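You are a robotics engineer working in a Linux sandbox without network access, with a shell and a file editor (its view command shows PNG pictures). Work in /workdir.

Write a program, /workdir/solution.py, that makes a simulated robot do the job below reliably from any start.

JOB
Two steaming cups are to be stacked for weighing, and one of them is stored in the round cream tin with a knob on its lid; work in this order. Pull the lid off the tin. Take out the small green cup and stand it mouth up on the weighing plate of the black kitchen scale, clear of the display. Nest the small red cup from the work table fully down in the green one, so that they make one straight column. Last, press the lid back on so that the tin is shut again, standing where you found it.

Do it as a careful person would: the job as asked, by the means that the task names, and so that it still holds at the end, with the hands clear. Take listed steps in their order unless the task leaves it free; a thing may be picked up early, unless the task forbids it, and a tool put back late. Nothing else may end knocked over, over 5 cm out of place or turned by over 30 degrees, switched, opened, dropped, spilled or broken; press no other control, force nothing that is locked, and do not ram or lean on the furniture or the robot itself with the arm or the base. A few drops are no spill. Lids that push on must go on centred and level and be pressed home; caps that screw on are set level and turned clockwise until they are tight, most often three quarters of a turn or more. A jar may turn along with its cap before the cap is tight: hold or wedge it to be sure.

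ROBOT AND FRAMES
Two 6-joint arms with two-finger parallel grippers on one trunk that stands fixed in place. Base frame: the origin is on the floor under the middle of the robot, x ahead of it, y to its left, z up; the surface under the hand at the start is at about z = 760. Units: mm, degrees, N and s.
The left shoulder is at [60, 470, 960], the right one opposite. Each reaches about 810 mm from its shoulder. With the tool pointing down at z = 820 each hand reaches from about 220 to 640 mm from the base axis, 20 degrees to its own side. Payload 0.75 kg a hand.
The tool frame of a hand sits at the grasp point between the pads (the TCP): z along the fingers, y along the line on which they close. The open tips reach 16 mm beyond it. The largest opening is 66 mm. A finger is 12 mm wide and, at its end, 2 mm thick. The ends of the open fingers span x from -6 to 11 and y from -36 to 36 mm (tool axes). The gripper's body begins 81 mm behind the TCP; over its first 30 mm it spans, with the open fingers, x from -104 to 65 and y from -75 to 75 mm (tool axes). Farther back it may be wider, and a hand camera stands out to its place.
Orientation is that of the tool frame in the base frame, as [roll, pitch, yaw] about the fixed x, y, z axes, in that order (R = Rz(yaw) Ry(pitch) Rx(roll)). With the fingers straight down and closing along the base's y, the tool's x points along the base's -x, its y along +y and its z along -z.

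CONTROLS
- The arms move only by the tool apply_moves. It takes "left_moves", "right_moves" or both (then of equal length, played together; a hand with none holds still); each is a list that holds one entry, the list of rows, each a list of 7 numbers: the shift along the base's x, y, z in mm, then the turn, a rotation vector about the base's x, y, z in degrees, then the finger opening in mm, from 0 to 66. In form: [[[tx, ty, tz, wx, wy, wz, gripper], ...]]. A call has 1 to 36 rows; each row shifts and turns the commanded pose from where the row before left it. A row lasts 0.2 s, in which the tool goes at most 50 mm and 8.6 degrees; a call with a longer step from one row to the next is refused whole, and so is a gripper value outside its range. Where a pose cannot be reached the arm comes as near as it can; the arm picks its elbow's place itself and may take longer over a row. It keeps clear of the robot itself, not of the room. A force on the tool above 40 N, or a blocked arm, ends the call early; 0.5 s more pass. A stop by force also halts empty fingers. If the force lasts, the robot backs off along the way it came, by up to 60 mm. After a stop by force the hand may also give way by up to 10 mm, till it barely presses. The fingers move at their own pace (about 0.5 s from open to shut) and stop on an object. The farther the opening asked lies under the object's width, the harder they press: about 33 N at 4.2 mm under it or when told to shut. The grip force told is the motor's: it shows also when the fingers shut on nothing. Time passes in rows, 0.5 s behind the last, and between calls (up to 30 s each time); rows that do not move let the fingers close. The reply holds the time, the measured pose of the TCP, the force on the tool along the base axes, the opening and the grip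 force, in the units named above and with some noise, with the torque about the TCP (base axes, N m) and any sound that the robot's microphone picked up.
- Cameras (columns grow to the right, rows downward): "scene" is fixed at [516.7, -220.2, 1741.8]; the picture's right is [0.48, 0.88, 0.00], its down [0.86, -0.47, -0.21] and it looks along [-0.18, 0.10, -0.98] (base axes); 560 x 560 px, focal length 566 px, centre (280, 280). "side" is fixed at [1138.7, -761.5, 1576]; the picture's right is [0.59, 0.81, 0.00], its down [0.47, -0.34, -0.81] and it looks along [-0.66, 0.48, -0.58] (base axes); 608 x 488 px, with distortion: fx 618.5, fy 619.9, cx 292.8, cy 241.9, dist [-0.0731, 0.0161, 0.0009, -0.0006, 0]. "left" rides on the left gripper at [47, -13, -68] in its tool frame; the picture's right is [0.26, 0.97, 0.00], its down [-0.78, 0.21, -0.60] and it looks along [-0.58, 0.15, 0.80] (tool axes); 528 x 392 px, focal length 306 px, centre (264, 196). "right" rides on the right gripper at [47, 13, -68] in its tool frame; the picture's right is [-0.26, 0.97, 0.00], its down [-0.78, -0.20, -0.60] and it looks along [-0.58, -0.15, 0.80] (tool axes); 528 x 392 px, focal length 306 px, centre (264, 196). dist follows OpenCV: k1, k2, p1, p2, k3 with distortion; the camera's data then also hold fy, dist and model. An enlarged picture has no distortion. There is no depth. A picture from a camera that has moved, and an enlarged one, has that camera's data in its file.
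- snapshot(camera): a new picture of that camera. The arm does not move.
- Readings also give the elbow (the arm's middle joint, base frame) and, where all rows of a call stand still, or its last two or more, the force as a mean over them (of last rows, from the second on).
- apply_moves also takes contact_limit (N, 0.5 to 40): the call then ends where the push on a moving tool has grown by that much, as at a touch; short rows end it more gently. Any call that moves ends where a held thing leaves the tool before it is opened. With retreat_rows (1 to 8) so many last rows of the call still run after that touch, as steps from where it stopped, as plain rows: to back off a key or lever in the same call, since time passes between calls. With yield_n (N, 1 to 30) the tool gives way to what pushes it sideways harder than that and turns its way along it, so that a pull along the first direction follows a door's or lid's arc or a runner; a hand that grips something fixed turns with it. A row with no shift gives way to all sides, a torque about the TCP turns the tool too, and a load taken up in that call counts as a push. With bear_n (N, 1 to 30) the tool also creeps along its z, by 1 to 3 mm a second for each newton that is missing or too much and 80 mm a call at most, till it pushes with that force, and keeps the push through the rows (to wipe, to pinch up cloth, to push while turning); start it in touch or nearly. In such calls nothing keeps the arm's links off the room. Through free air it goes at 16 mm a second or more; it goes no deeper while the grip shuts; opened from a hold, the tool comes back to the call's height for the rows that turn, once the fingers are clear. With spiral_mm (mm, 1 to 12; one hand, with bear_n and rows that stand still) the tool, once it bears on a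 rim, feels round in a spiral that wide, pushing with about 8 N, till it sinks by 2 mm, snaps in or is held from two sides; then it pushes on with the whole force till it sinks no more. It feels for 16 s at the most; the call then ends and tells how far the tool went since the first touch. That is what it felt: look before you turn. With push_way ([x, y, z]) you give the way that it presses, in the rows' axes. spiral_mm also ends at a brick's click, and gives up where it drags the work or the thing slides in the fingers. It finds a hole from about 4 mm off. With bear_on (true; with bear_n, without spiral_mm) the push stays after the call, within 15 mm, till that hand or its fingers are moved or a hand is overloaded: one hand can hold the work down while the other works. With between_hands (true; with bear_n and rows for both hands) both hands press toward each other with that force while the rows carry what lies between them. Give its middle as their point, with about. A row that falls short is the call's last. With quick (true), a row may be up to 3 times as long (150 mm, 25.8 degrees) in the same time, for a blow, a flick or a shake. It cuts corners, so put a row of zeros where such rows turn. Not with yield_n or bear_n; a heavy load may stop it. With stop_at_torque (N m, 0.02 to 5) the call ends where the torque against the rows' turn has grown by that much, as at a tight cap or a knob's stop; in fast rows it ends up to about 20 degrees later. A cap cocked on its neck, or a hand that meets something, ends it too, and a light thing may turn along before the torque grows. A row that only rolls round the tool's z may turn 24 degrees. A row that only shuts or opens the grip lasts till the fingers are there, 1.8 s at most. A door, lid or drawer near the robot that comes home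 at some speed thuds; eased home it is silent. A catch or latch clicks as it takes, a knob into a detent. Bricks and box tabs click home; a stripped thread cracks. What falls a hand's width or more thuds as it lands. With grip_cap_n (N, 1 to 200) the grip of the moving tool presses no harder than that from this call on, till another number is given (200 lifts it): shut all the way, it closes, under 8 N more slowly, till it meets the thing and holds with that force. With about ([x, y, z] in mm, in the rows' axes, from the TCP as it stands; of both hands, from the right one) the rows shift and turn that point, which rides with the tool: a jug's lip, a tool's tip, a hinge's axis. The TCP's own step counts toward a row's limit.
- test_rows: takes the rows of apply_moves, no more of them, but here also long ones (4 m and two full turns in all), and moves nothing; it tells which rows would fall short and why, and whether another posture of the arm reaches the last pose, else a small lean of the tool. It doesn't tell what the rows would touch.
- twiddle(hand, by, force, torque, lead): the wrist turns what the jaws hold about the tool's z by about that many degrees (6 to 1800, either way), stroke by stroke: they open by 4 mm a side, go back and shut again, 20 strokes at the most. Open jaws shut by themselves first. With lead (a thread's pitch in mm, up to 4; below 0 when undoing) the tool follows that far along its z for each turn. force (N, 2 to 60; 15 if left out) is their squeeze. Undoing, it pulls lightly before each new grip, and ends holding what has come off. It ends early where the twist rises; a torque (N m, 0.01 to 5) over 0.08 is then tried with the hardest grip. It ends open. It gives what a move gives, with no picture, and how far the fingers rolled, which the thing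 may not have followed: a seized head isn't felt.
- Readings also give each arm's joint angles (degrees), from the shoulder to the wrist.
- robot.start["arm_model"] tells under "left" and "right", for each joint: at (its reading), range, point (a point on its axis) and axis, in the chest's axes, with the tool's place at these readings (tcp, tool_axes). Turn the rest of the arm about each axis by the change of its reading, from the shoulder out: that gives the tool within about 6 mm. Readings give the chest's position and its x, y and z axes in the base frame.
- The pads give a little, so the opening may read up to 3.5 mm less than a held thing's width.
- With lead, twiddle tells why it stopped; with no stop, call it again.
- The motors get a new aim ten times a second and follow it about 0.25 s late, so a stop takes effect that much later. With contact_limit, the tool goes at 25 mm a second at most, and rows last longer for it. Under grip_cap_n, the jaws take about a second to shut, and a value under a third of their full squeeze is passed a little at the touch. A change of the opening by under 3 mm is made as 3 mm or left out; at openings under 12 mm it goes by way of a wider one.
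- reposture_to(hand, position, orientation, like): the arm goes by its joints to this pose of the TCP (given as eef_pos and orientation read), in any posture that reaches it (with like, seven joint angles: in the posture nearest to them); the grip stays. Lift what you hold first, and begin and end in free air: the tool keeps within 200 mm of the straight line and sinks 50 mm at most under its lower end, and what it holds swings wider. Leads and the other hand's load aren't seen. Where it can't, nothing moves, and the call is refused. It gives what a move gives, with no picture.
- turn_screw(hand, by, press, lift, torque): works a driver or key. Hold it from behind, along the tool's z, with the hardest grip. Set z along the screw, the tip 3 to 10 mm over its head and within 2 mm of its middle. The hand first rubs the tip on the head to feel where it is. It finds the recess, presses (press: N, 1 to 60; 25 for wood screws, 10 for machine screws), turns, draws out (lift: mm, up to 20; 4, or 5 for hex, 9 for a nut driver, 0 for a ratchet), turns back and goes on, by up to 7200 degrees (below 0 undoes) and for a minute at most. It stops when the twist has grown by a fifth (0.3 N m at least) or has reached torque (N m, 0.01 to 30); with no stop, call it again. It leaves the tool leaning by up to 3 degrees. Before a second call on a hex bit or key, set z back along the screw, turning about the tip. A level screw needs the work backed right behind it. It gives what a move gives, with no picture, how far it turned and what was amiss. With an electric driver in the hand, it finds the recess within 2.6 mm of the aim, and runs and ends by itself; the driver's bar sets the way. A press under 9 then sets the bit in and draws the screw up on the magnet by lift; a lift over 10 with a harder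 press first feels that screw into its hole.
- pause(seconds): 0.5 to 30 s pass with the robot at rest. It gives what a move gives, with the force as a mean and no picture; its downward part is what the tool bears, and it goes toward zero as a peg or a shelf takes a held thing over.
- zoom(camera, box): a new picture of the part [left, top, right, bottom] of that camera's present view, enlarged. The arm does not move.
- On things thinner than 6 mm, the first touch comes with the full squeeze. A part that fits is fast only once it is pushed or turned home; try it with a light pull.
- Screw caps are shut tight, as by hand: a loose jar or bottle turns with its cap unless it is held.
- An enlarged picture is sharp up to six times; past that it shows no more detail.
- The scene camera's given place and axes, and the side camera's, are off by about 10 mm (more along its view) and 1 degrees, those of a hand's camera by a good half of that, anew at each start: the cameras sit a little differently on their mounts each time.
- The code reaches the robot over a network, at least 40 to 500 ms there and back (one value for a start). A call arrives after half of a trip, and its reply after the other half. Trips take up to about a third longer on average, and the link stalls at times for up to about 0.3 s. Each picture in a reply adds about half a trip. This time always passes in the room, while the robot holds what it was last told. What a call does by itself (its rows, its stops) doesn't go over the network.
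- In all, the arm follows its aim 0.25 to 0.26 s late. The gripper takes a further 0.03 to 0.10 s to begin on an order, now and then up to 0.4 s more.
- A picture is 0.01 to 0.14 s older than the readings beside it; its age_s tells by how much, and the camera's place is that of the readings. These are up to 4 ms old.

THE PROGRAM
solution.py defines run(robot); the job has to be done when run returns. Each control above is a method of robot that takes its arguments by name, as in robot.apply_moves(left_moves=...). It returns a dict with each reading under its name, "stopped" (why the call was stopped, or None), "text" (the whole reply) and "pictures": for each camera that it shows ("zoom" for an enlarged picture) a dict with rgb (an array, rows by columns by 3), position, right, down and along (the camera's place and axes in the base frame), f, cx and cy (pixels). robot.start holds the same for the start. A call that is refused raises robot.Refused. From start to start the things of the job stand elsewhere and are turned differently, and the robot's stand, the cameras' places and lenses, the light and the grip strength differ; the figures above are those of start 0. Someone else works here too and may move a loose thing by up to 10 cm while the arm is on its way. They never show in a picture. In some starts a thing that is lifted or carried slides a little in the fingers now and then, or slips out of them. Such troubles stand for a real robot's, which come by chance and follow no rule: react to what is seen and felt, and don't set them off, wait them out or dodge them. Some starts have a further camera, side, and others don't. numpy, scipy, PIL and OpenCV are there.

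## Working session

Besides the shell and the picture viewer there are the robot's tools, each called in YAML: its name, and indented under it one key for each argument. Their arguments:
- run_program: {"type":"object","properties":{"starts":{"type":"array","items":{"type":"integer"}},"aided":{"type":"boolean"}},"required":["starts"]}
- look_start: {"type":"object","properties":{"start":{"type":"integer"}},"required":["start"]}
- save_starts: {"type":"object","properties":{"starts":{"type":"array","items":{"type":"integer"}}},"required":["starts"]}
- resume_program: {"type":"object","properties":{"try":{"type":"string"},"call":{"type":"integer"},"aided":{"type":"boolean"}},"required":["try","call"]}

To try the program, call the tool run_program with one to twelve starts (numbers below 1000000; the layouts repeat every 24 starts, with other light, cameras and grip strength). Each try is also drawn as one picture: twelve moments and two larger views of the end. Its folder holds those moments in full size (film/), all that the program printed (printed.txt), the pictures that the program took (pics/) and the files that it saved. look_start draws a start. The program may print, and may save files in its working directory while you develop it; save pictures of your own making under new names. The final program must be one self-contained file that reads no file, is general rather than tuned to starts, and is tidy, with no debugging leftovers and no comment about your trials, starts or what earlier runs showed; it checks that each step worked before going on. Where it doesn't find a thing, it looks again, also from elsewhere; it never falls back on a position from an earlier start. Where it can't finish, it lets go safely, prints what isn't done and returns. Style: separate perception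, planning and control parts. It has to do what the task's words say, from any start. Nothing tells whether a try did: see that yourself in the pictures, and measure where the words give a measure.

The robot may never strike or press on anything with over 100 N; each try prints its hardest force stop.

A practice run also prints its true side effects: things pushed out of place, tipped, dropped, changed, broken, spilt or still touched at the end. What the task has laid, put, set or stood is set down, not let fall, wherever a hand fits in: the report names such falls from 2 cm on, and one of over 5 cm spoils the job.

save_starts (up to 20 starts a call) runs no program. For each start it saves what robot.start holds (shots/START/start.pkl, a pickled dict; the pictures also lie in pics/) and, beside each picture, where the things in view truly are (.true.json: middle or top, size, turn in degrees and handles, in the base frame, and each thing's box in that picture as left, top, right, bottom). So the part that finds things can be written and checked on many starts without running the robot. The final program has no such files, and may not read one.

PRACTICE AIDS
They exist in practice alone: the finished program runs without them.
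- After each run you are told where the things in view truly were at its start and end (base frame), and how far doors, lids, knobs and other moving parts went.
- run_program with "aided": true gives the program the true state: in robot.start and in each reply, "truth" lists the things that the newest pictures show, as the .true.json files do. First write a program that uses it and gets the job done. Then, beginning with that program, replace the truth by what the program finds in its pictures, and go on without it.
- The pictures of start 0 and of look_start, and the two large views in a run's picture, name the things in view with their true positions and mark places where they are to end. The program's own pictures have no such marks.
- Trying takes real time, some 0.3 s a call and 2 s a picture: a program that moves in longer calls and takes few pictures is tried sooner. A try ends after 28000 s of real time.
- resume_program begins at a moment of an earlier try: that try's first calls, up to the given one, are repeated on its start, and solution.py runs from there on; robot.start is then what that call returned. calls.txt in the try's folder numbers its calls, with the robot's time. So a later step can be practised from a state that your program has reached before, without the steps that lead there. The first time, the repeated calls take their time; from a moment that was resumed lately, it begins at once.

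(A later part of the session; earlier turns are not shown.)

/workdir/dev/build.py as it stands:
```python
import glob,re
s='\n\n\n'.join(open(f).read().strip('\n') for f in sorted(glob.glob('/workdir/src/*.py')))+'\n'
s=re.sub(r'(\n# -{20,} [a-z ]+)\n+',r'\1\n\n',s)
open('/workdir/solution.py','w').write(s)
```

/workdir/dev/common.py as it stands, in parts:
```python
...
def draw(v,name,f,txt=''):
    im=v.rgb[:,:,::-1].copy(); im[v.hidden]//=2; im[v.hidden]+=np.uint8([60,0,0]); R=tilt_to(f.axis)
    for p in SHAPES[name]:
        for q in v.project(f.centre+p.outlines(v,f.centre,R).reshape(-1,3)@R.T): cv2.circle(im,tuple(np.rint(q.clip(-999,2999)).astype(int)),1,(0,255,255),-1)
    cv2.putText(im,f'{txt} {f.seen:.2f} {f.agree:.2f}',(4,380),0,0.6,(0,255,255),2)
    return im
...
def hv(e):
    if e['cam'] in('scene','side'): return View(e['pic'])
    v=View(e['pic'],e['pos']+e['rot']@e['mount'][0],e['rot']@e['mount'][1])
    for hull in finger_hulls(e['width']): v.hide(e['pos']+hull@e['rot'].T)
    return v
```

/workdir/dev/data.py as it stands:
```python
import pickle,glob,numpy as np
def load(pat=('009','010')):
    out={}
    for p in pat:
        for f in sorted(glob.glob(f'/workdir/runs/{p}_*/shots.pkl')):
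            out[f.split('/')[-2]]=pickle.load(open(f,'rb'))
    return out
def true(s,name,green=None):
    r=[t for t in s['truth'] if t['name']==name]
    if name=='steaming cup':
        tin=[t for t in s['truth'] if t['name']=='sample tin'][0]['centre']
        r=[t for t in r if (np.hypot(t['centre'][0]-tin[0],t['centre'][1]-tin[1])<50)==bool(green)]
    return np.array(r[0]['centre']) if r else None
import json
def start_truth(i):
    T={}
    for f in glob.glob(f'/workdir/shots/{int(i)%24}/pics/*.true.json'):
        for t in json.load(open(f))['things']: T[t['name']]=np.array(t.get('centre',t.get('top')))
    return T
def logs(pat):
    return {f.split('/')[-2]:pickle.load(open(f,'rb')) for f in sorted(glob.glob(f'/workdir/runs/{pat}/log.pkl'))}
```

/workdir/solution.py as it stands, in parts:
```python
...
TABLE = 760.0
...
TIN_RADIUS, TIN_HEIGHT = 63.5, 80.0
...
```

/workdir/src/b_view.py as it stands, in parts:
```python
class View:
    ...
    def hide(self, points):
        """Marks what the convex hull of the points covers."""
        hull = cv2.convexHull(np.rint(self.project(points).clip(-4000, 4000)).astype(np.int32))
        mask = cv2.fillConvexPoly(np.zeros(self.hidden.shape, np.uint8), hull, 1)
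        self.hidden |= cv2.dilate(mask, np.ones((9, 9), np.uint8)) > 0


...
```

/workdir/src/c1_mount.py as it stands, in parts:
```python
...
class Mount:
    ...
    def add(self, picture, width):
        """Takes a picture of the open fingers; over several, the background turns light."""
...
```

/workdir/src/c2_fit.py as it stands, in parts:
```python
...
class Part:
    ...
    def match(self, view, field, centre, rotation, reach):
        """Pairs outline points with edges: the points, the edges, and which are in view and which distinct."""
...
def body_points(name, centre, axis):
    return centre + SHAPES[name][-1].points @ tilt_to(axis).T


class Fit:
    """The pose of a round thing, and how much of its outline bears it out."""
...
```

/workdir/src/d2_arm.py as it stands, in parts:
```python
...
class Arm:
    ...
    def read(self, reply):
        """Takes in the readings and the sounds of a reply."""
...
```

```bash
cd /workdir && cat > dev/marg2.py <<'EOF'
import glob,re,sys,collections,numpy as np
M=collections.defaultdict(list)
arr=lambda s:np.array(s.split(),float)
for f in sorted(sum((glob.glob(f'/workdir/runs/{r}_*/dbg.txt') for r in sys.argv[1:]),[])):
    s=f.split('/')[-2].replace('_start','/'); tag=step=name='';first=set(); tin=None; green=None; seated=False; cup=None; lastfit={}
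    L=open(f).read().split('\n')
    for i,l in enumerate(L):
        m=re.match(r'#\d+ t=\d+ (\w+)',l)
        if m:
            if tag=='lower_into_green' and m.group(1)=='shut_tin' and 'red' in lastfit:
                r,g=lastfit['red'],lastfit['green']; M['nest dz'].append((r[0][2]-g[0][2]-11,s)); M['nest tilt'].append((r[1],s)); M['nest xy'].append((np.linalg.norm((r[0]-g[0])[:2]),s))
            step=m.group(1)
        m=re.match(r' #\d+ t=\d+ (\w+) ?(\w*)',l)
        if m:
            tag=m.group(1); name=m.group(2)
            if tag=='seat_lid': seated=True
        m=re.match(r'\s+fit #(\d+) (\w+) \[(.*?)\] d .* ax \[(.*?)\] /\d+ (\d\.\d\d) (\d\.\d\d)',l)
        if m and float(m.group(6))>0.6:
            lastfit[m.group(2)]=(arr(m.group(3)),np.linalg.norm(arr(m.group(4))))
            M['seen '+m.group(2)+' '+tag].append((float(m.group(5)),s))
        m=re.match(r'   at \[(.*?)\] /(\S+) \w+ skew \[(.*?)\]',l)
        if m:
            c=arr(m.group(1)); M['skew'].append((np.linalg.norm(arr(m.group(3))),s))
            if name not in first and name in('lid','red'): first.add(name); M['first z '+name].append((c[2]-{'lid':865,'red':789}[name],s))
            if name=='lid' and c[2]<815: M['lid table z'].append((c[2]-799,s)); M['lid table tilt'].append((float(m.group(2)),s))
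            if name=='lid' and seated and c[2]>850: M['home dz'].append((c[2]-lastfit['tin'][0][2]-25,s)); M['home tilt'].append((float(m.group(2)),s))
            if name=='green': cup=(c,float(m.group(2)))
        m=re.match(r'   plate \[(.*?)\]',l)
        if m and cup and cup[0][2]>799: M['plate'].append((np.linalg.norm((arr(m.group(1))-cup[0])[:2]),s)); M['green tilt'].append((cup[1],s))
        m=re.match(r'   load .* w (\S+)',l)
        if m: M['width '+('lid' if float(m.group(1))>6 else 'cup')].append((float(m.group(1)),s))
        m=re.match(r'   gap (\S+) (\w+)',l)
        if m: M['gap '+tag].append((float(m.group(1)),s))
        m=re.match(r'   pressed \[(.*?)\]',l)
        if m: M['press'].append((arr(m.group(1))[2],s))
for k,v in sorted(M.items()):
    v.sort(); sh=lambda w:' '.join('%.2f(%s)'%x for x in w); print(k,len(v),'|',sh(v[:3]),'| med %.2f |'%v[len(v)//2][0],'' if k.startswith('seen') else sh(v[-3:]))
EOF
python dev/marg2.py 038 039 040 041 042 044 045
```

```text
first z lid 43 | -2.70(042/71) -2.60(038/243) -2.40(038/51) | med 0.20 | 1.40(038/57) 1.50(042/69) 1.70(038/9)
first z red 47 | -0.90(044/312) -0.30(042/72) 0.10(042/65) | med 2.20 | 4.80(045/306) 20.90(039/9) 23.00(039/51)
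gap lower_into_green 44 | -5.00(038/59) -4.50(038/57) -3.80(044/323) | med -2.00 | -0.50(045/307) -0.30(045/321) 0.50(044/321)
gap seat_lid 41 | -2.30(038/238) -0.40(038/56) -0.40(042/72) | med 0.20 | 4.60(042/73) 4.60(045/304) 5.60(042/64)
gap set_down 91 | -3.90(042/71) -3.60(038/243) -3.60(041/60) | med -0.40 | 4.90(038/9) 6.90(041/63) 12.40(038/221)
green tilt 45 | 0.00(041/62) 0.00(042/65) 0.10(038/209) | med 0.20 | 0.80(045/321) 0.90(038/57) 1.20(041/60)
home dz 41 | -0.90(042/67) -0.70(042/65) -0.50(042/70) | med 0.30 | 0.80(041/63) 0.90(038/57) 0.90(045/322)
home tilt 41 | 0.00(038/209) 0.00(038/221) 0.00(038/238) | med 0.00 | 0.00(045/307) 0.00(045/321) 0.00(045/322)
lid table tilt 197 | 0.00(038/209) 0.00(038/209) 0.00(038/209) | med 0.00 | 0.00(045/322) 0.00(045/322) 0.00(045/322)
lid table z 197 | -1.50(038/243) -1.50(042/71) -1.40(042/71) | med 0.10 | 1.00(044/321) 1.00(044/321) 1.00(044/321)
nest dz 42 | -2.30(038/58) -2.00(038/54) -1.80(042/85) | med 0.00 | 1.70(041/63) 2.00(045/322) 2.30(041/62)
nest tilt 42 | 0.20(042/66) 0.20(045/303) 0.22(045/306) | med 0.92 | 2.45(044/322) 2.48(041/62) 3.50(041/63)
nest xy 42 | 0.32(038/55) 0.32(042/67) 0.40(042/74) | med 1.66 | 4.11(042/72) 4.57(045/304) 6.86(038/9)
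plate 45 | 0.22(045/304) 1.17(044/323) 1.84(042/68) | med 5.94 | 18.61(038/9) 22.66(041/60) 51.70(041/60)
press 41 | 20.40(038/55) 20.40(038/9) 20.40(045/304) | med 22.00 | 24.10(041/63) 26.10(045/303) 35.60(038/238)
seen green locate 207 | 0.51(045/304) 0.52(045/304) 0.52(045/304) | med 1.00 | 
seen green locate_tin 224 | 0.21(044/322) 0.21(045/322) 0.21(045/322) | med 0.82 | 
seen green lower_into_green 118 | 0.28(044/322) 0.32(044/322) 0.32(044/322) | med 0.58 | 
seen green set_down 77 | 0.22(045/322) 0.22(045/322) 0.23(044/312) | med 0.59 | 
seen lid locate 1004 | 0.47(038/58) 0.70(045/322) 0.72(045/322) | med 1.00 | 
seen lid seat_lid 76 | 0.19(045/301) 0.19(045/301) 0.22(044/312) | med 0.37 | 
seen lid set_down 80 | 0.20(045/321) 0.20(045/321) 0.21(044/321) | med 0.35 | 
seen lid take_lid 641 | 0.18(045/321) 0.18(045/321) 0.20(044/321) | med 0.39 | 
seen red locate 490 | 0.31(038/56) 0.37(038/54) 0.37(038/54) | med 0.83 | 
seen red lower_into_green 207 | 0.30(042/85) 0.31(042/85) 0.31(042/85) | med 0.62 | 
seen red recover 2 | 0.61(042/69) 0.61(042/69) | med 0.61 | 
seen red set_down 3 | 0.32(038/56) 0.59(042/68) 0.59(042/68) | med 0.59 | 
seen tin locate 121 | 0.86(038/9) 0.86(045/305) 0.86(045/321) | med 1.00 | 
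seen tin locate_tin 124 | 0.55(045/301) 0.56(044/322) 0.56(045/301) | med 0.67 | 
skew 653 | 0.22(041/63) 0.22(044/323) 0.22(044/323) | med 1.93 | 7.51(038/57) 7.61(038/57) 7.62(038/57)
width cup 233 | 1.70(042/65) 1.70(042/65) 1.70(042/65) | med 2.10 | 4.60(045/303) 4.60(045/307) 4.60(045/307)
width lid 169 | 18.20(041/63) 18.30(044/320) 18.30(044/320) | med 19.80 | 20.30(038/59) 20.30(044/322) 20.30(045/322)
```

```bash
cd /workdir && python - <<'EOF'
s=open('dev/marg2.py').read()
s=s.replace("M['seen '+m.group(2)+' '+tag]","held=any(x.startswith('   load') for x in L[i+1:i+3]) and (L[i+1].startswith('   load') or L[i+1].split()[1:2]==l.split()[1:2])\n            M['seen '+m.group(2)+' '+('held' if held else tag)]")
open('dev/marg2.py','w').write(s)
EOF
python dev/marg2.py 038 039 040 041 042 044 045 | grep seen; python dev/marg2.py 045 | grep nest; cat > /tmp/v.py <<'EOF'
exec(open('/workdir/dev/common.py').read())
import pickle,re
ims=[]
for run in ('044_start322','045_start322'):
    L={e['n']:e for e in pickle.load(open(f'/workdir/runs/{run}/log.pkl','rb'))}
    F={}
    for l in open(f'/workdir/runs/{run}/dbg.txt'):
        m=re.match(r'\s+fit #(\d+) (green) \[(.*?)\] d .* ax \[(.*?)\] /\d+ (\d\.\d\d) (\d\.\d\d)',l)
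        if m and float(m.group(5))<0.7: F[int(m.group(1))]=m
    for n,m in list(F.items())[-5:]:
        e=L[n]; v=hv(e)
        if e['load'] and e['load'][0]=='red': v.hide(body_points(e['load'][0],e['pos']+e['rot']@e['load'][1],e['rot']@e['load'][2]))
        ax=np.radians(np.array(m.group(4).split(),float)); ax=np.r_[ax,np.sqrt(1-ax@ax)]
        ims.append(cv2.resize(draw(v,'green',Fit(np.array(m.group(3).split(),float),ax,float(m.group(5)),float(m.group(6))),f'#{n}'),None,fx=.75,fy=.75))
ims+=[ims[0]*0]*(10-len(ims))
cv2.imwrite('/workdir/view/a.png',np.vstack([np.hstack(ims[i:i+5]) for i in (0,5)]))
EOF
python /tmp/v.py
```

```text
seen green held 145 | 0.21(044/322) 0.21(045/322) 0.21(045/322) | med 0.59 | 
seen green locate 203 | 0.51(045/304) 0.59(045/304) 0.72(045/304) | med 1.00 | 
seen green locate_tin 160 | 0.43(045/322) 0.43(045/322) 0.44(044/322) | med 0.83 | 
seen green lower_into_green 118 | 0.28(044/322) 0.32(044/322) 0.32(044/322) | med 0.58 | 
seen lid held 322 | 0.18(045/321) 0.18(045/321) 0.19(045/301) | med 0.36 | 
seen lid locate 1004 | 0.47(038/58) 0.70(045/322) 0.72(045/322) | med 1.00 | 
seen lid take_lid 475 | 0.23(044/321) 0.23(044/321) 0.23(044/321) | med 0.41 | 
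seen red held 247 | 0.30(042/85) 0.31(038/56) 0.31(042/85) | med 0.61 | 
seen red locate 412 | 0.43(038/56) 0.43(038/56) 0.43(038/56) | med 0.87 | 
seen red lower_into_green 43 | 0.63(042/85) 0.66(038/54) 0.77(038/57) | med 0.97 | 
seen tin locate 121 | 0.86(038/9) 0.86(045/305) 0.86(045/321) | med 1.00 | 
seen tin locate_tin 124 | 0.55(045/301) 0.56(044/322) 0.56(045/301) | med 0.67 | 
nest dz 10 | -1.50(045/306) -0.70(045/305) -0.40(045/301) | med 0.30 | 1.10(045/321) 1.40(045/307) 2.00(045/322)
nest tilt 10 | 0.20(045/303) 0.22(045/306) 0.30(045/301) | med 0.76 | 0.92(045/307) 1.06(045/322) 2.01(045/321)
nest xy 10 | 0.70(045/322) 0.89(045/305) 1.32(045/303) | med 2.14 | 2.40(045/307) 2.42(045/306) 4.57(045/304)
```

View /workdir/view/a.png

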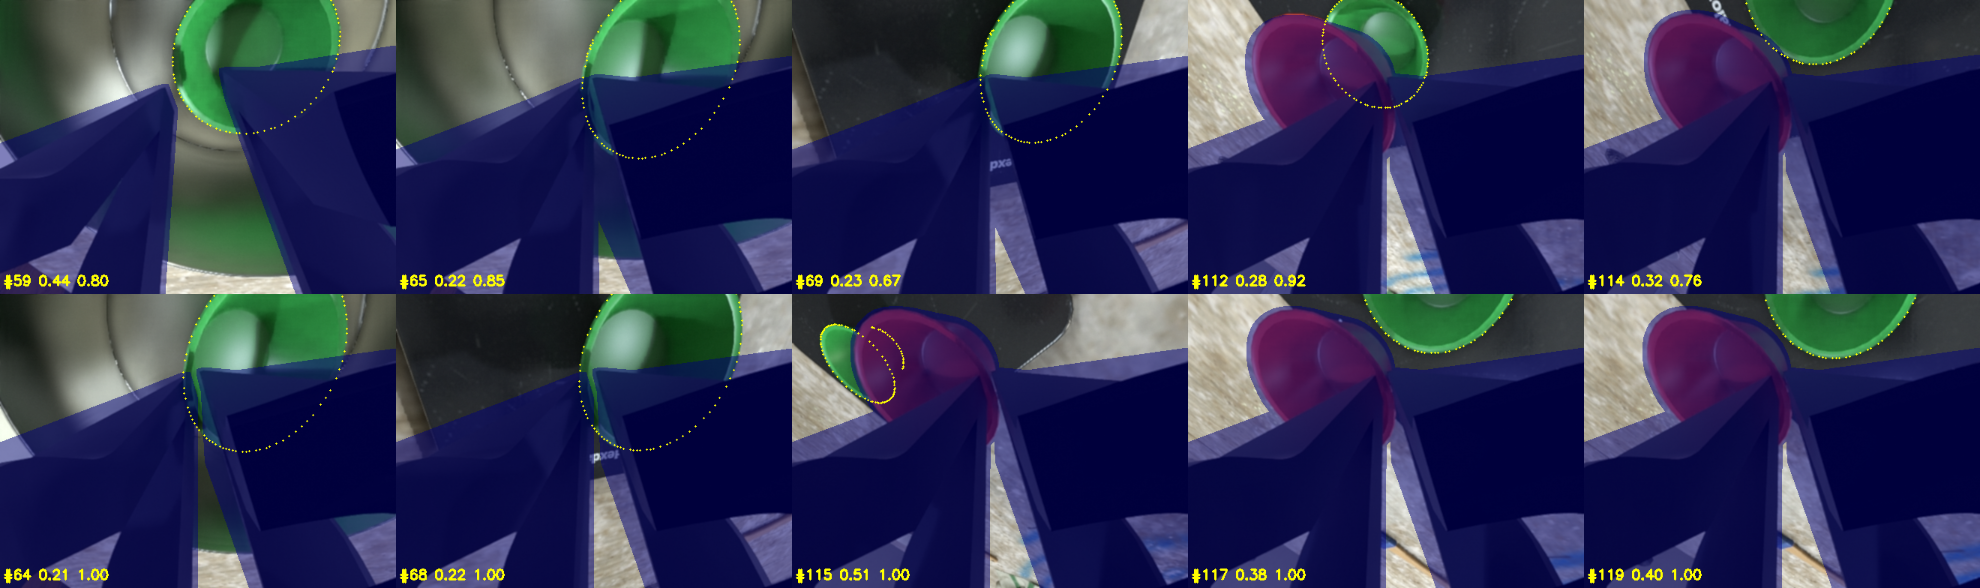

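```bash
cd /workdir && grep -n "LEAST_SEEN\|LEAST_AGREE" src/*.py && cat src/f_job.py
```

```text
src/c2_fit.py:78:LEAST_SEEN = {"red": 0.25, "green": 0.25, "lid": 0.12, "tin": 0.4}
src/c2_fit.py:79:LEAST_AGREE = {"red": 0.65, "green": 0.65, "lid": 0.58, "tin": 0.8, "scale": 0.52}
src/c2_fit.py:175:        return fit.agree * (fit.seen > LEAST_SEEN[name] and in_workspace(fit.centre) and not unreal)
src/c2_fit.py:181:    return fit if merit(fit) > LEAST_AGREE[name] else None
src/c3_find.py:146:    scales = [scale for scale in scales if scale.agree > LEAST_AGREE["scale"]]
src/e_hand.py:133:        if fit.agree > LEAST_AGREE[load.name]:
src/f_job.py:315:        return red.agree > LEAST_AGREE["red"] and sunk and red.tilt < 4 and apart(red.centre, green) < 12


# ------------------------------------------------------------------- the job

class Job:
    """The four steps. Each call of a step looks whether its result holds, and acts if it does not."""

    STEPS = {"open_tin": "pull the lid off the tin",
             "place_green": "stand the green cup on the weighing plate",
             "nest_red": "nest the red cup in the green one",
             "shut_tin": "press the lid back on the tin"}
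    LOOKOUTS = [(x, y) for x in (330, 500) for y in (-420, -170, 80, 330)]
    LOOK_SPINS = (0, 0, 35, -35)
    CLEARANCE = 20.0
    ROUNDS, SEARCHES = 40, 4

    def __init__(self, robot):
        self.robot = robot
        self.hands = [Hand(robot, "right"), Hand(robot, "left")]
        self.cameras = [camera for camera in ("scene", "side") if camera in robot.start["pictures"]]
        self.places, self.rests, self.bad_spots = {}, {}, []
        self.plate = self.tin_found = None
        self.done, self.setbacks = set(), 0

    # -- finding things

    def nearest_hand(self, place):
        return min(self.hands, key=lambda hand: apart(place, hand.kin.shoulder))

    def look_at(self, hand, place, distance):
        """Points an empty hand's camera at a place, with the other hand out of the way.
        Where a step meets setback after setback, it looks from other sides."""
        for other in self.hands:
            if other is not hand:
                other.stand_aside()
        hand.travel(*plan_look(hand.kin, place, distance, self.LOOK_SPINS[self.setbacks % len(self.LOOK_SPINS)]))
        hand.calibrate()

    def views(self):
        """Views of the table: from the fixed cameras, then from the hands at place after place."""
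        for camera in self.cameras:
            for hand in self.hands:
                hand.stand_aside()
            yield View(self.robot.snapshot(camera=camera)["pictures"][camera])
        for x, y in self.LOOKOUTS:
            hand = self.nearest_hand([x, y, 0])
            self.look_at(hand, np.array([x, y, TABLE]), 300)
            hand.look()
            yield hand.view()

    def guesses(self, name):
        """Where to look for a thing: where it was last, then wherever something like it shows."""
        if name in self.places:
            yield self.places[name]
        for view in self.views():
            tried = []
            for place in (place for height in HEIGHTS[name] for place in find_round(view, name, height)):
                if all(apart(place, earlier) > 30 for earlier in tried):
                    tried.append(place)
                    yield place

    def locate(self, name, hand_for):
        """Finds a thing with the camera of the hand that hand_for names for its place.
        At first sight it has to stand at its usual height, which rules out look-alikes."""
        for place, distance in zip(self.guesses(name), cycle((150, 200, 125))):
            hand, fit = self.examine(name, place, distance, hand_for)
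            if fit and (name in self.places or abs(fit.centre[2] - HEIGHTS[name][0]) < 11):
                self.places[name] = fit.centre
                return hand, fit
        raise Missing(f"{NAMES[name]} is not to be found")

    def examine(self, name, place, distance, hand_for):
        """Looks for a thing at a place. What shows off to the side counts only once it has been looked at."""
        for looks in range(3):
            hand = hand_for(place)
            self.look_at(hand, place, distance)
            fit = hand.find(name, place)
            if fit is None or apart(fit.centre, place) < 50 and (looks or hand is hand_for(fit.centre)):
                return hand, fit
            place = fit.centre
        return hand, None

    def locate_tin(self, hand, guess):
        """Measures the open tin's mouth from close by."""
        self.look_at(hand, guess, 70)
        mouth = hand.find("tin", guess)
        if mouth is None:
            raise Setback("the tin is not where it was seen")
        self.places["tin"] = mouth.centre

    def survey_plate(self, name, cup):
        """Reckons the middle of the weighing plate from a measured cup, in a view that shows both."""
        for view in self.views():
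            scale = find_scale(view)
            if scale:
                seen = [place for place in find_round(view, name, cup[2]) if apart(place, cup) < 55]
                self.plate = scale.plate + ((cup - seen[0]) * FLAT if seen else 0)
                return
        raise Missing("the scale is not to be found")

    def clear_of_things(self, name, spots):
        """Whether the thing could stand at the spots, as far as is known."""
        taken = [(place, RADII[other] + 35) for other, place in self.others(name).items()]
        taken += [(place, 60) for place in self.bad_spots]
        return np.all([apart(spots, place) > RADII[name] + room for place, room in taken], 0)

    def find_spot(self, hand, name, near, suits):
        """A bare place on the table that suits, as near to a point as may be, for a thing to stand on."""
        radius = RADII[name] + 15
        landmarks = [*self.places.values()] + [self.plate] * (self.plate is not None)
        for shift in ([0, 0, 0], [110, 0, 0], [-80, 0, 0], [0, -150, 0], [0, 150, 0]):
            self.look_at(hand, at_height(near, TABLE) + shift, 300)
            hand.look()
            spots, room = free_spots(hand.view(), radius, landmarks)
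            spots = spots[np.argsort(apart(spots, near) - 2 * np.minimum(room, radius + 25))] + SIZES[name] * UP
            for spot in spots[self.clear_of_things(name, spots)]:
                if suits(spot):
                    return spot
        raise Missing("there is no free place on the table")

    def lid_spot(self, hand):
        """The lid's place on the table, beside the tin on the hand's own side."""
        def suits(spot):
            return hand.kin.strain(spot + 110 * UP, hand.kin.facing(spot)) < 0.7

        spot = self.rests.get("lid")
        if spot is None or not (suits(spot) and self.clear_of_things("lid", spot)):
            near = self.places["tin"] + [0, np.sign(hand.kin.shoulder[1]) * 150, 0]
            self.rests["lid"] = self.find_spot(hand, "lid", near, suits)
        return self.rests["lid"]

    def cup_spot(self, hand, name):
        """A place where one hand can stand a cup for the other to take."""
        def suits(spot):
            return all(apart(spot, each.kin.shoulder) < (STANDING_REACH if each is hand else TAKING_REACH)
                       for each in self.hands)
        return self.find_spot(hand, name, np.array([self.places[name][0] - 170, 0, 0]), suits)

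    # -- handling things

    def holder(self, name):
        """The hand that holds the thing, if any; whatever else is held is set down."""
        for hand in self.hands:
            if hand.load and hand.load.name != name:
                self.set_down(hand)
        return next((hand for hand in self.hands if hand.load), None)

    def others(self, name):
        return {other: place for other, place in self.places.items() if other != name}

    def take_lid(self, hand, lid, refuge):
        """Grips the lid by its knob and lifts it."""
        rotation = plan_knob_hold(hand.kin, lid, self.others("lid"))

        def above(height):
            return lambda fit: (fit.centre - rotation @ [FINGERTIP[0], 0, height], rotation)

        hand.move(*above(90)(lid))
        lid = hand.home_in("lid", lid, above(40), 4)
        hand.grip(45)
        lid = hand.home_in("lid", lid, above(6))
        hand.relax()
        hand.grip(0)
        hand.load = Load("lid", *hand.in_tool(lid), refuge)
        hand.move(hand.position + 30 * UP, hand.rotation, step=6)
        hand.inspect_load()

    def take_cup(self, hand, name, target, refuge):
        """Pinches a cup so that it can be stood on the target."""
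        cup = self.locate(name, lambda _: hand)[1]
        if cup.tilt > LYING:
            raise Setback(f"{NAMES[name]} has fallen over")
        mouth = hand.measure("tin", Fit(at_height(cup.centre, TABLE + TIN_HEIGHT)), 35)
        if mouth:
            self.locate_tin(hand, mouth.centre)
            cup = hand.measure(name, cup, 12) or cup
        pinch = plan_pinch(hand.kin, cup, self.others(name), target)[1]
        nested = name == "red" and apart(cup.centre, self.places["green"]) < 25
        depth = NEST_STEP - 4 if nested else PINCH_DEPTH[name]
        hand.travel(*pinch.pose(cup, 0, 70))
        hand.grip(pinch.OPENING)
        cup = hand.home_in(name, cup, lambda fit: pinch.pose(fit, 0, 9))
        hand.move(*pinch.pose(cup, 1), step=4)
        hand.move(*pinch.pose(cup, depth), step=4)
        hand.relax()
        hand.grip(0, PINCH_FORCE)
        if not nested or name not in self.rests:
            self.rests[name] = cup.centre
        hand.load = Load(name, *pinch.held(depth), self.rests[name] if refuge is None else refuge)
        hand.move(hand.position + 30 * UP, hand.rotation, step=8)
        hand.inspect_load()

    def fetch_cup(self, name, cup, target, leeway):
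        """Takes up a cup that is to go to the target, or to within leeway of it, and returns the hand.
        Where no hand can do both, the cup is stood where both reach it instead."""
        others = self.others(name)
        for short in range(0, leeway + 1, 5):
            stands = [target + short * unit((hand.kin.shoulder - target) * FLAT) for hand in self.hands]
            costs = [plan_pinch(hand.kin, cup, others, stand)[0] for hand, stand in zip(self.hands, stands)]
            if min(costs) < 1:
                hand, stand = self.hands[np.argmin(costs)], stands[np.argmin(costs)]
                self.take_cup(hand, name, stand, stand if name == "green" else None)
                return hand
        hand = min(self.hands, key=lambda hand: plan_pinch(hand.kin, cup, others)[0])
        spot = self.cup_spot(hand, name)
        self.take_cup(hand, name, spot, spot)
        self.set_down(hand)
        return None

    def standing_cup(self, name):
        """Finds a cup; one that has fallen over is first set on its foot again."""
        for _ in range(4):
            hand, cup = self.locate(name, self.nearest_hand)
            if cup.tilt < LYING:
                return cup
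            if cup.tilt < MOUTH_DOWN:
                self.tip_upright(hand, name, cup)
            else:
                self.turn_over(hand, name, cup)
        raise Setback(f"{NAMES[name]} does not stand up")

    def tip_upright(self, hand, name, cup):
        """Tips a cup that lies on its side onto its foot."""
        rotation, before, after = plan_tipping(hand.kin, cup, self.others(name))
        back = -55 * rotation[:, 2]
        hand.move(before + back, rotation)
        hand.grip(0, PINCH_FORCE)
        hand.settle(before + back / 2, rotation, step=10)
        hand.move(before, rotation, step=6)
        hand.move(after, rotation, step=4)
        hand.move(after + back, rotation, step=10)
        hand.grip(OPEN)

    def turn_over(self, hand, name, cup):
        """Lays a cup that is mouth down on its side."""
        grip, lay = plan_turn_over(hand.kin, cup, self.others(name))

        def across(back):
            return lambda fit: (fit.centre + 17 * UP - grip @ [FINGERTIP[0], 0, 8 + back], grip)

        hand.travel(*across(90)(cup))
        cup = hand.home_in(name, cup, across(35), 2)
        hand.settle(*across(0)(cup), step=8)
        hand.relax()
        hand.grip(0, PINCH_FORCE)
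        offset = hand.in_tool(cup)[0]
        hand.move(hand.position + 70 * UP, grip, step=10)
        hand.move(hand.position, lay)
        low = cup.centre + (CUP_RADIUS + 6) * UP
        hand.settle(low - lay @ offset, lay, step=8)
        hand.release()

    def stance(self, hand, centre):
        """The best tool rotation with which to hold the load upright at a place."""
        poses = [hand.pose_for(centre, hand.kin.facing(centre, spin=spin)) for spin in SPINS]
        return min(poses, key=lambda pose: standing_cost(hand.kin, pose, self.others(hand.load.name), centre))[1]

    def carry(self, hand, centre, rotation):
        """Brings the load to a place in the air, no higher than the things on the way call for."""
        name = hand.load.name
        way = np.linspace(hand.load_pose()[0], centre, 40)
        ground = np.full(len(way), TABLE + SCALE_HEIGHT)
        for other, place in self.others(name).items():
            ground = np.maximum(ground, place[2] * (apart(way, place) < RADII[name] + RADII[other] + 25))
        ground = self.CLEARANCE + np.minimum(np.maximum.accumulate(ground), np.maximum.accumulate(ground[::-1])[::-1])
        rise = ground[0] - hand.load_points()[:, 2].min()
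        if rise > 4:
            hand.move(hand.position + rise * UP, hand.rotation, step=15)
        steps = np.diff(ground)
        for at in [*(np.flatnonzero(steps > 0) + 1), *np.flatnonzero(steps < 0)]:
            hand.move(*hand.pose_for(at_height(way[at], ground[at] + SIZES[name]), rotation), step=22)
        hand.move(*hand.pose_for(at_height(centre, max(ground[-1] + SIZES[name], centre[2])), rotation), step=22)
        hand.inspect_load()

    def set_down(self, hand):
        """Stands the load on its place, and lets go only once it is felt to rest there."""
        name, centre = hand.load.name, hand.load.refuge
        rotation = self.stance(hand, centre)
        self.carry(hand, centre + 25 * UP, rotation)
        hand.move(*hand.pose_for(centre + 25 * UP, rotation), step=15)
        if not hand.touch_down(*hand.pose_for(centre, rotation), 12, 28):
            self.bad_spots.append(centre)
            hand.load.refuge = self.places["tin"] + LID_RISE * UP if name == "lid" else self.places[name]
            raise Setback(f"there is nothing to stand {NAMES[name]} on")
        self.places[name] = hand.load_pose()[0]
        hand.release()

    def lower_into_green(self, hand):
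        """Nests the held red cup in the green one, measured anew on the way. Tells whether it sits right."""
        green = self.places["green"]
        rotation = self.stance(hand, green + NEST_STEP * UP)

        def over(place, height):
            return hand.pose_for(place + height * UP, rotation)

        lookout = hand.vantage("green", green, over(green, 49), 0.55)
        self.carry(hand, lookout[0] + lookout[1] @ hand.load.offset, rotation)
        fit = hand.measure("green", Fit(green), 22)
        if fit is None or apart(fit.centre, self.plate) > PLATE_LEEWAY + 12:
            self.done.discard("place_green")
            raise Setback("the green cup is not where it was stood")
        green = hand.home_in("green", fit, lambda fit: hand.vantage(
            "green", fit.centre, over(fit.centre, 44), 0.4), 5).centre
        self.places["green"] = green
        hand.move(*over(green, 38), step=12)
        hand.inspect_load()
        hand.settle(*over(green, 24), step=8)
        if not hand.touch_down(*over(green, NEST_STEP), 4, 10):
            raise Setback("the red cup has missed the green one")
        hand.release()
        hand.look()
        red = fit_shape(hand.view(), "red", Fit(green + NEST_STEP * UP), 12, 10, 8)
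        self.places["red"] = red.centre
        sunk = abs(red.centre[2] - green[2] - NEST_STEP) < 6
        return red.agree > LEAST_AGREE["red"] and sunk and red.tilt < 4 and apart(red.centre, green) < 12

    def seat_lid(self, hand):
        """Hooks the tilted lid over the tin's near wall, draws it up to that wall, which
        centres the two on each other, then levels it and presses it home."""
        tin = self.places["tin"]
        heading, rotation = hand.kin.heading(tin), hand.kin.facing(tin)

        def lid_at(tilt, shift, height):
            leaning = heading @ turn([0, -tilt, 0])
            hook = tin + heading @ [shift - TIN_RADIUS, 0, height]
            return hand.pose_for(hook + leaning @ [TIN_RADIUS, 0, LID_HEIGHT], rotation, leaning[:, 2])

        self.carry(hand, tin + heading @ [-15, 0, LID_HEIGHT + 25], rotation)
        hand.settle(*lid_at(12, -9, 8), step=12)
        hand.move(*lid_at(12, -9, -6), step=5)
        hand.move(*lid_at(12, 4, -6), step=4, learn=False)
        hand.follow([lid_at(tilt, 4, -6) for tilt in (10, 8, 6, 4, 2, 0)], learn=False)
        if not hand.touch_down(*lid_at(0, 3, -LID_OVERLAP), 3, 9):
            raise Setback("the lid has missed the tin")
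        hand.press_home()
        if hand.snapped and apart(tin, self.tin_found) > TIN_LEEWAY:
            hand.relax()
            hand.move(hand.position + (self.tin_found - tin) * FLAT, hand.rotation, step=5, learn=False)
            hand.press_home()
        self.places["lid"] = hand.load_pose()[0]
        hand.release()

    # -- the steps

    def open_tin(self):
        """Done when the lid is seen to lie on the table."""
        hand = self.holder("lid")
        if hand is None:
            hand, lid = self.locate("lid", self.nearest_hand)
            if lies_on_table(lid):
                return True
            self.note_tin(lid)
            spot = self.lid_spot(hand)
            lid = self.locate("lid", lambda _: hand)[1]
            self.note_tin(lid)
            self.take_lid(hand, lid, spot)
        self.set_down(hand)
        return False

    def note_tin(self, lid):
        """The shut tin, with the green cup in it, stands under its lid."""
        if "tin" not in self.places or lid.tilt < 2:
            self.places["tin"] = self.tin_found = lid.centre - LID_RISE * UP
            self.places["green"] = at_height(lid.centre, TABLE + CUP_HEIGHT)

    def place_green(self):
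        """Done when the green cup is seen upright near the middle of the plate."""
        hand = self.holder("green")
        if hand is None:
            cup = self.standing_cup("green")
            self.survey_plate("green", cup.centre)
            if apart(cup.centre, self.plate) < PLATE_LEEWAY and cup.tilt < UPRIGHT:
                return True
            hand = self.fetch_cup("green", cup, self.plate + CUP_HEIGHT * UP, 15)
        if hand:
            self.set_down(hand)
        return False

    def nest_red(self):
        """Done when the red cup is seen level and fully down in the green one."""
        hand = self.holder("red")
        if hand is None:
            hand = self.fetch_cup("red", self.standing_cup("red"), self.places["green"] + NEST_STEP * UP, 0)
        return hand is not None and self.lower_into_green(hand)

    def shut_tin(self):
        """Done when the lid was heard to snap in and is seen level and fully down on the tin."""
        hand = self.holder("lid")
        if hand is None:
            hand, lid = self.locate("lid", self.nearest_hand)
            home = abs(lid.centre[2] - self.places["tin"][2] - LID_RISE) < 3.5 and lid.tilt < 2.5
            if home and any(each.snapped for each in self.hands):
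                return True
            if not lies_on_table(lid):
                spot = self.lid_spot(hand)
                self.take_lid(hand, self.locate("lid", lambda _: hand)[1], spot)
                self.set_down(hand)
                return False
            hand, tin = self.locate("tin", self.nearest_hand)
            self.locate_tin(hand, tin.centre)
            spot = self.lid_spot(hand)
            self.take_lid(hand, self.locate("lid", lambda _: hand)[1], spot)
        self.seat_lid(hand)
        return False

    def recover(self):
        """Backs off after a setback, keeping hold of whatever is still held."""
        for hand in self.hands:
            hand.skew_spread = hand.UNKNOWN_SKEW
            with suppress(Setback):
                if hand.opening != OPEN:
                    hand.move(hand.position + 15 * UP, hand.rotation, step=8)
            if hand.load and hand.width < LEAST_WIDTH[hand.load.name]:
                self.places[hand.load.name] = at_height(hand.load_pose()[0], TABLE + SIZES[hand.load.name])
                hand.load = None
            with suppress(Setback):
                if hand.load:
                    hand.inspect_load()
                elif hand.opening != OPEN:
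                    hand.release()

    def pending(self):
        return [step for step in self.STEPS if step not in self.done]

    def work(self):
        """Takes the steps in their order, and returns those that are left undone."""
        searches_in_vain = 0
        for _ in range(self.ROUNDS):
            if not self.pending() or searches_in_vain == self.SEARCHES:
                break
            step = self.pending()[0]
            try:
                if getattr(self, step)():
                    self.done.add(step)
                    self.setbacks = 0
            except Setback as setback:
                print("Setback:", setback)
                self.setbacks += 1
                searches_in_vain += isinstance(setback, Missing)
                self.recover()
        self.finish()
        return [self.STEPS[step] for step in self.pending()]

    def finish(self):
        """Sets down what is still held and takes the hands clear."""
        for _ in range(3):
            try:
                self.holder(None)
                for hand in self.hands:
                    hand.stand_aside()
                return
            except Setback:
                self.recover()


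def run(robot):
    undone = Job(robot).work()
    print("Not done: " + "; ".join(undone) if undone else "The job is done.")
```

```bash
cd /workdir && python - <<'E'
import re
p='src/c2_fit.py'; s=open(p).read()
s=s.replace('LEAST_SEEN = {"red": 0.25, "green": 0.25,','LEAST_SEEN = {"red": 0.15, "green": 0.15,'); open(p,'w').write(s)
p='src/f_job.py'; s=open(p).read()
s=s.replace('HEIGHTS[name][0]) < 11)','HEIGHTS[name][0]) < 15)')
s=s.replace('if "tin" not in self.places or lid.tilt < 2:','if "tin" not in self.places or lid.tilt < 2 and lid.centre[2] > TABLE + TIN_HEIGHT:')
open(p,'w').write(s)
E
grep -n "^HEIGHTS\|^TIN_HEIGHT\|^LID_RISE\|^TABLE\|def lies_on_table" -A2 src/*.py | head -40; python dev/build.py; wc solution.py; awk 'length>120' solution.py | wc -l; python -c "import solution"; python -m pyflakes solution.py 2>&1 | head
```

```text
src/a_head.py:32:TABLE = 760.0
src/a_head.py-33-SCALE_HALF, SCALE_HEIGHT = np.array([110.0, 85.0, 0.0]), 18.0
src/a_head.py-34-PLATE_CENTRE = np.array([18.0, 0.0, 0.0])
--
src/a_head.py:39:LID_RISE = LID_HEIGHT - LID_OVERLAP
src/a_head.py-40-
src/a_head.py-41-CUPS = ("red", "green")
--
src/a_head.py:48:HEIGHTS = {"red": [TABLE + CUP_HEIGHT], "green": [TABLE + CUP_HEIGHT], "tin": [TABLE + TIN_HEIGHT],
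src/a_head.py-49-           "lid": [TABLE + TIN_HEIGHT + LID_RISE, TABLE + LID_HEIGHT, TABLE + TIN_HEIGHT - 8]}
src/a_head.py-50-
--
src/d1_plan.py:184:def lies_on_table(lid):
src/d1_plan.py-185-    return lid.centre[2] < TABLE + LID_HEIGHT + 9 and lid.tilt < UPRIGHT
src/d1_plan.py-186-
 1560  8981 75000 solution.py
0
python3.13: No module named pyflakes
```

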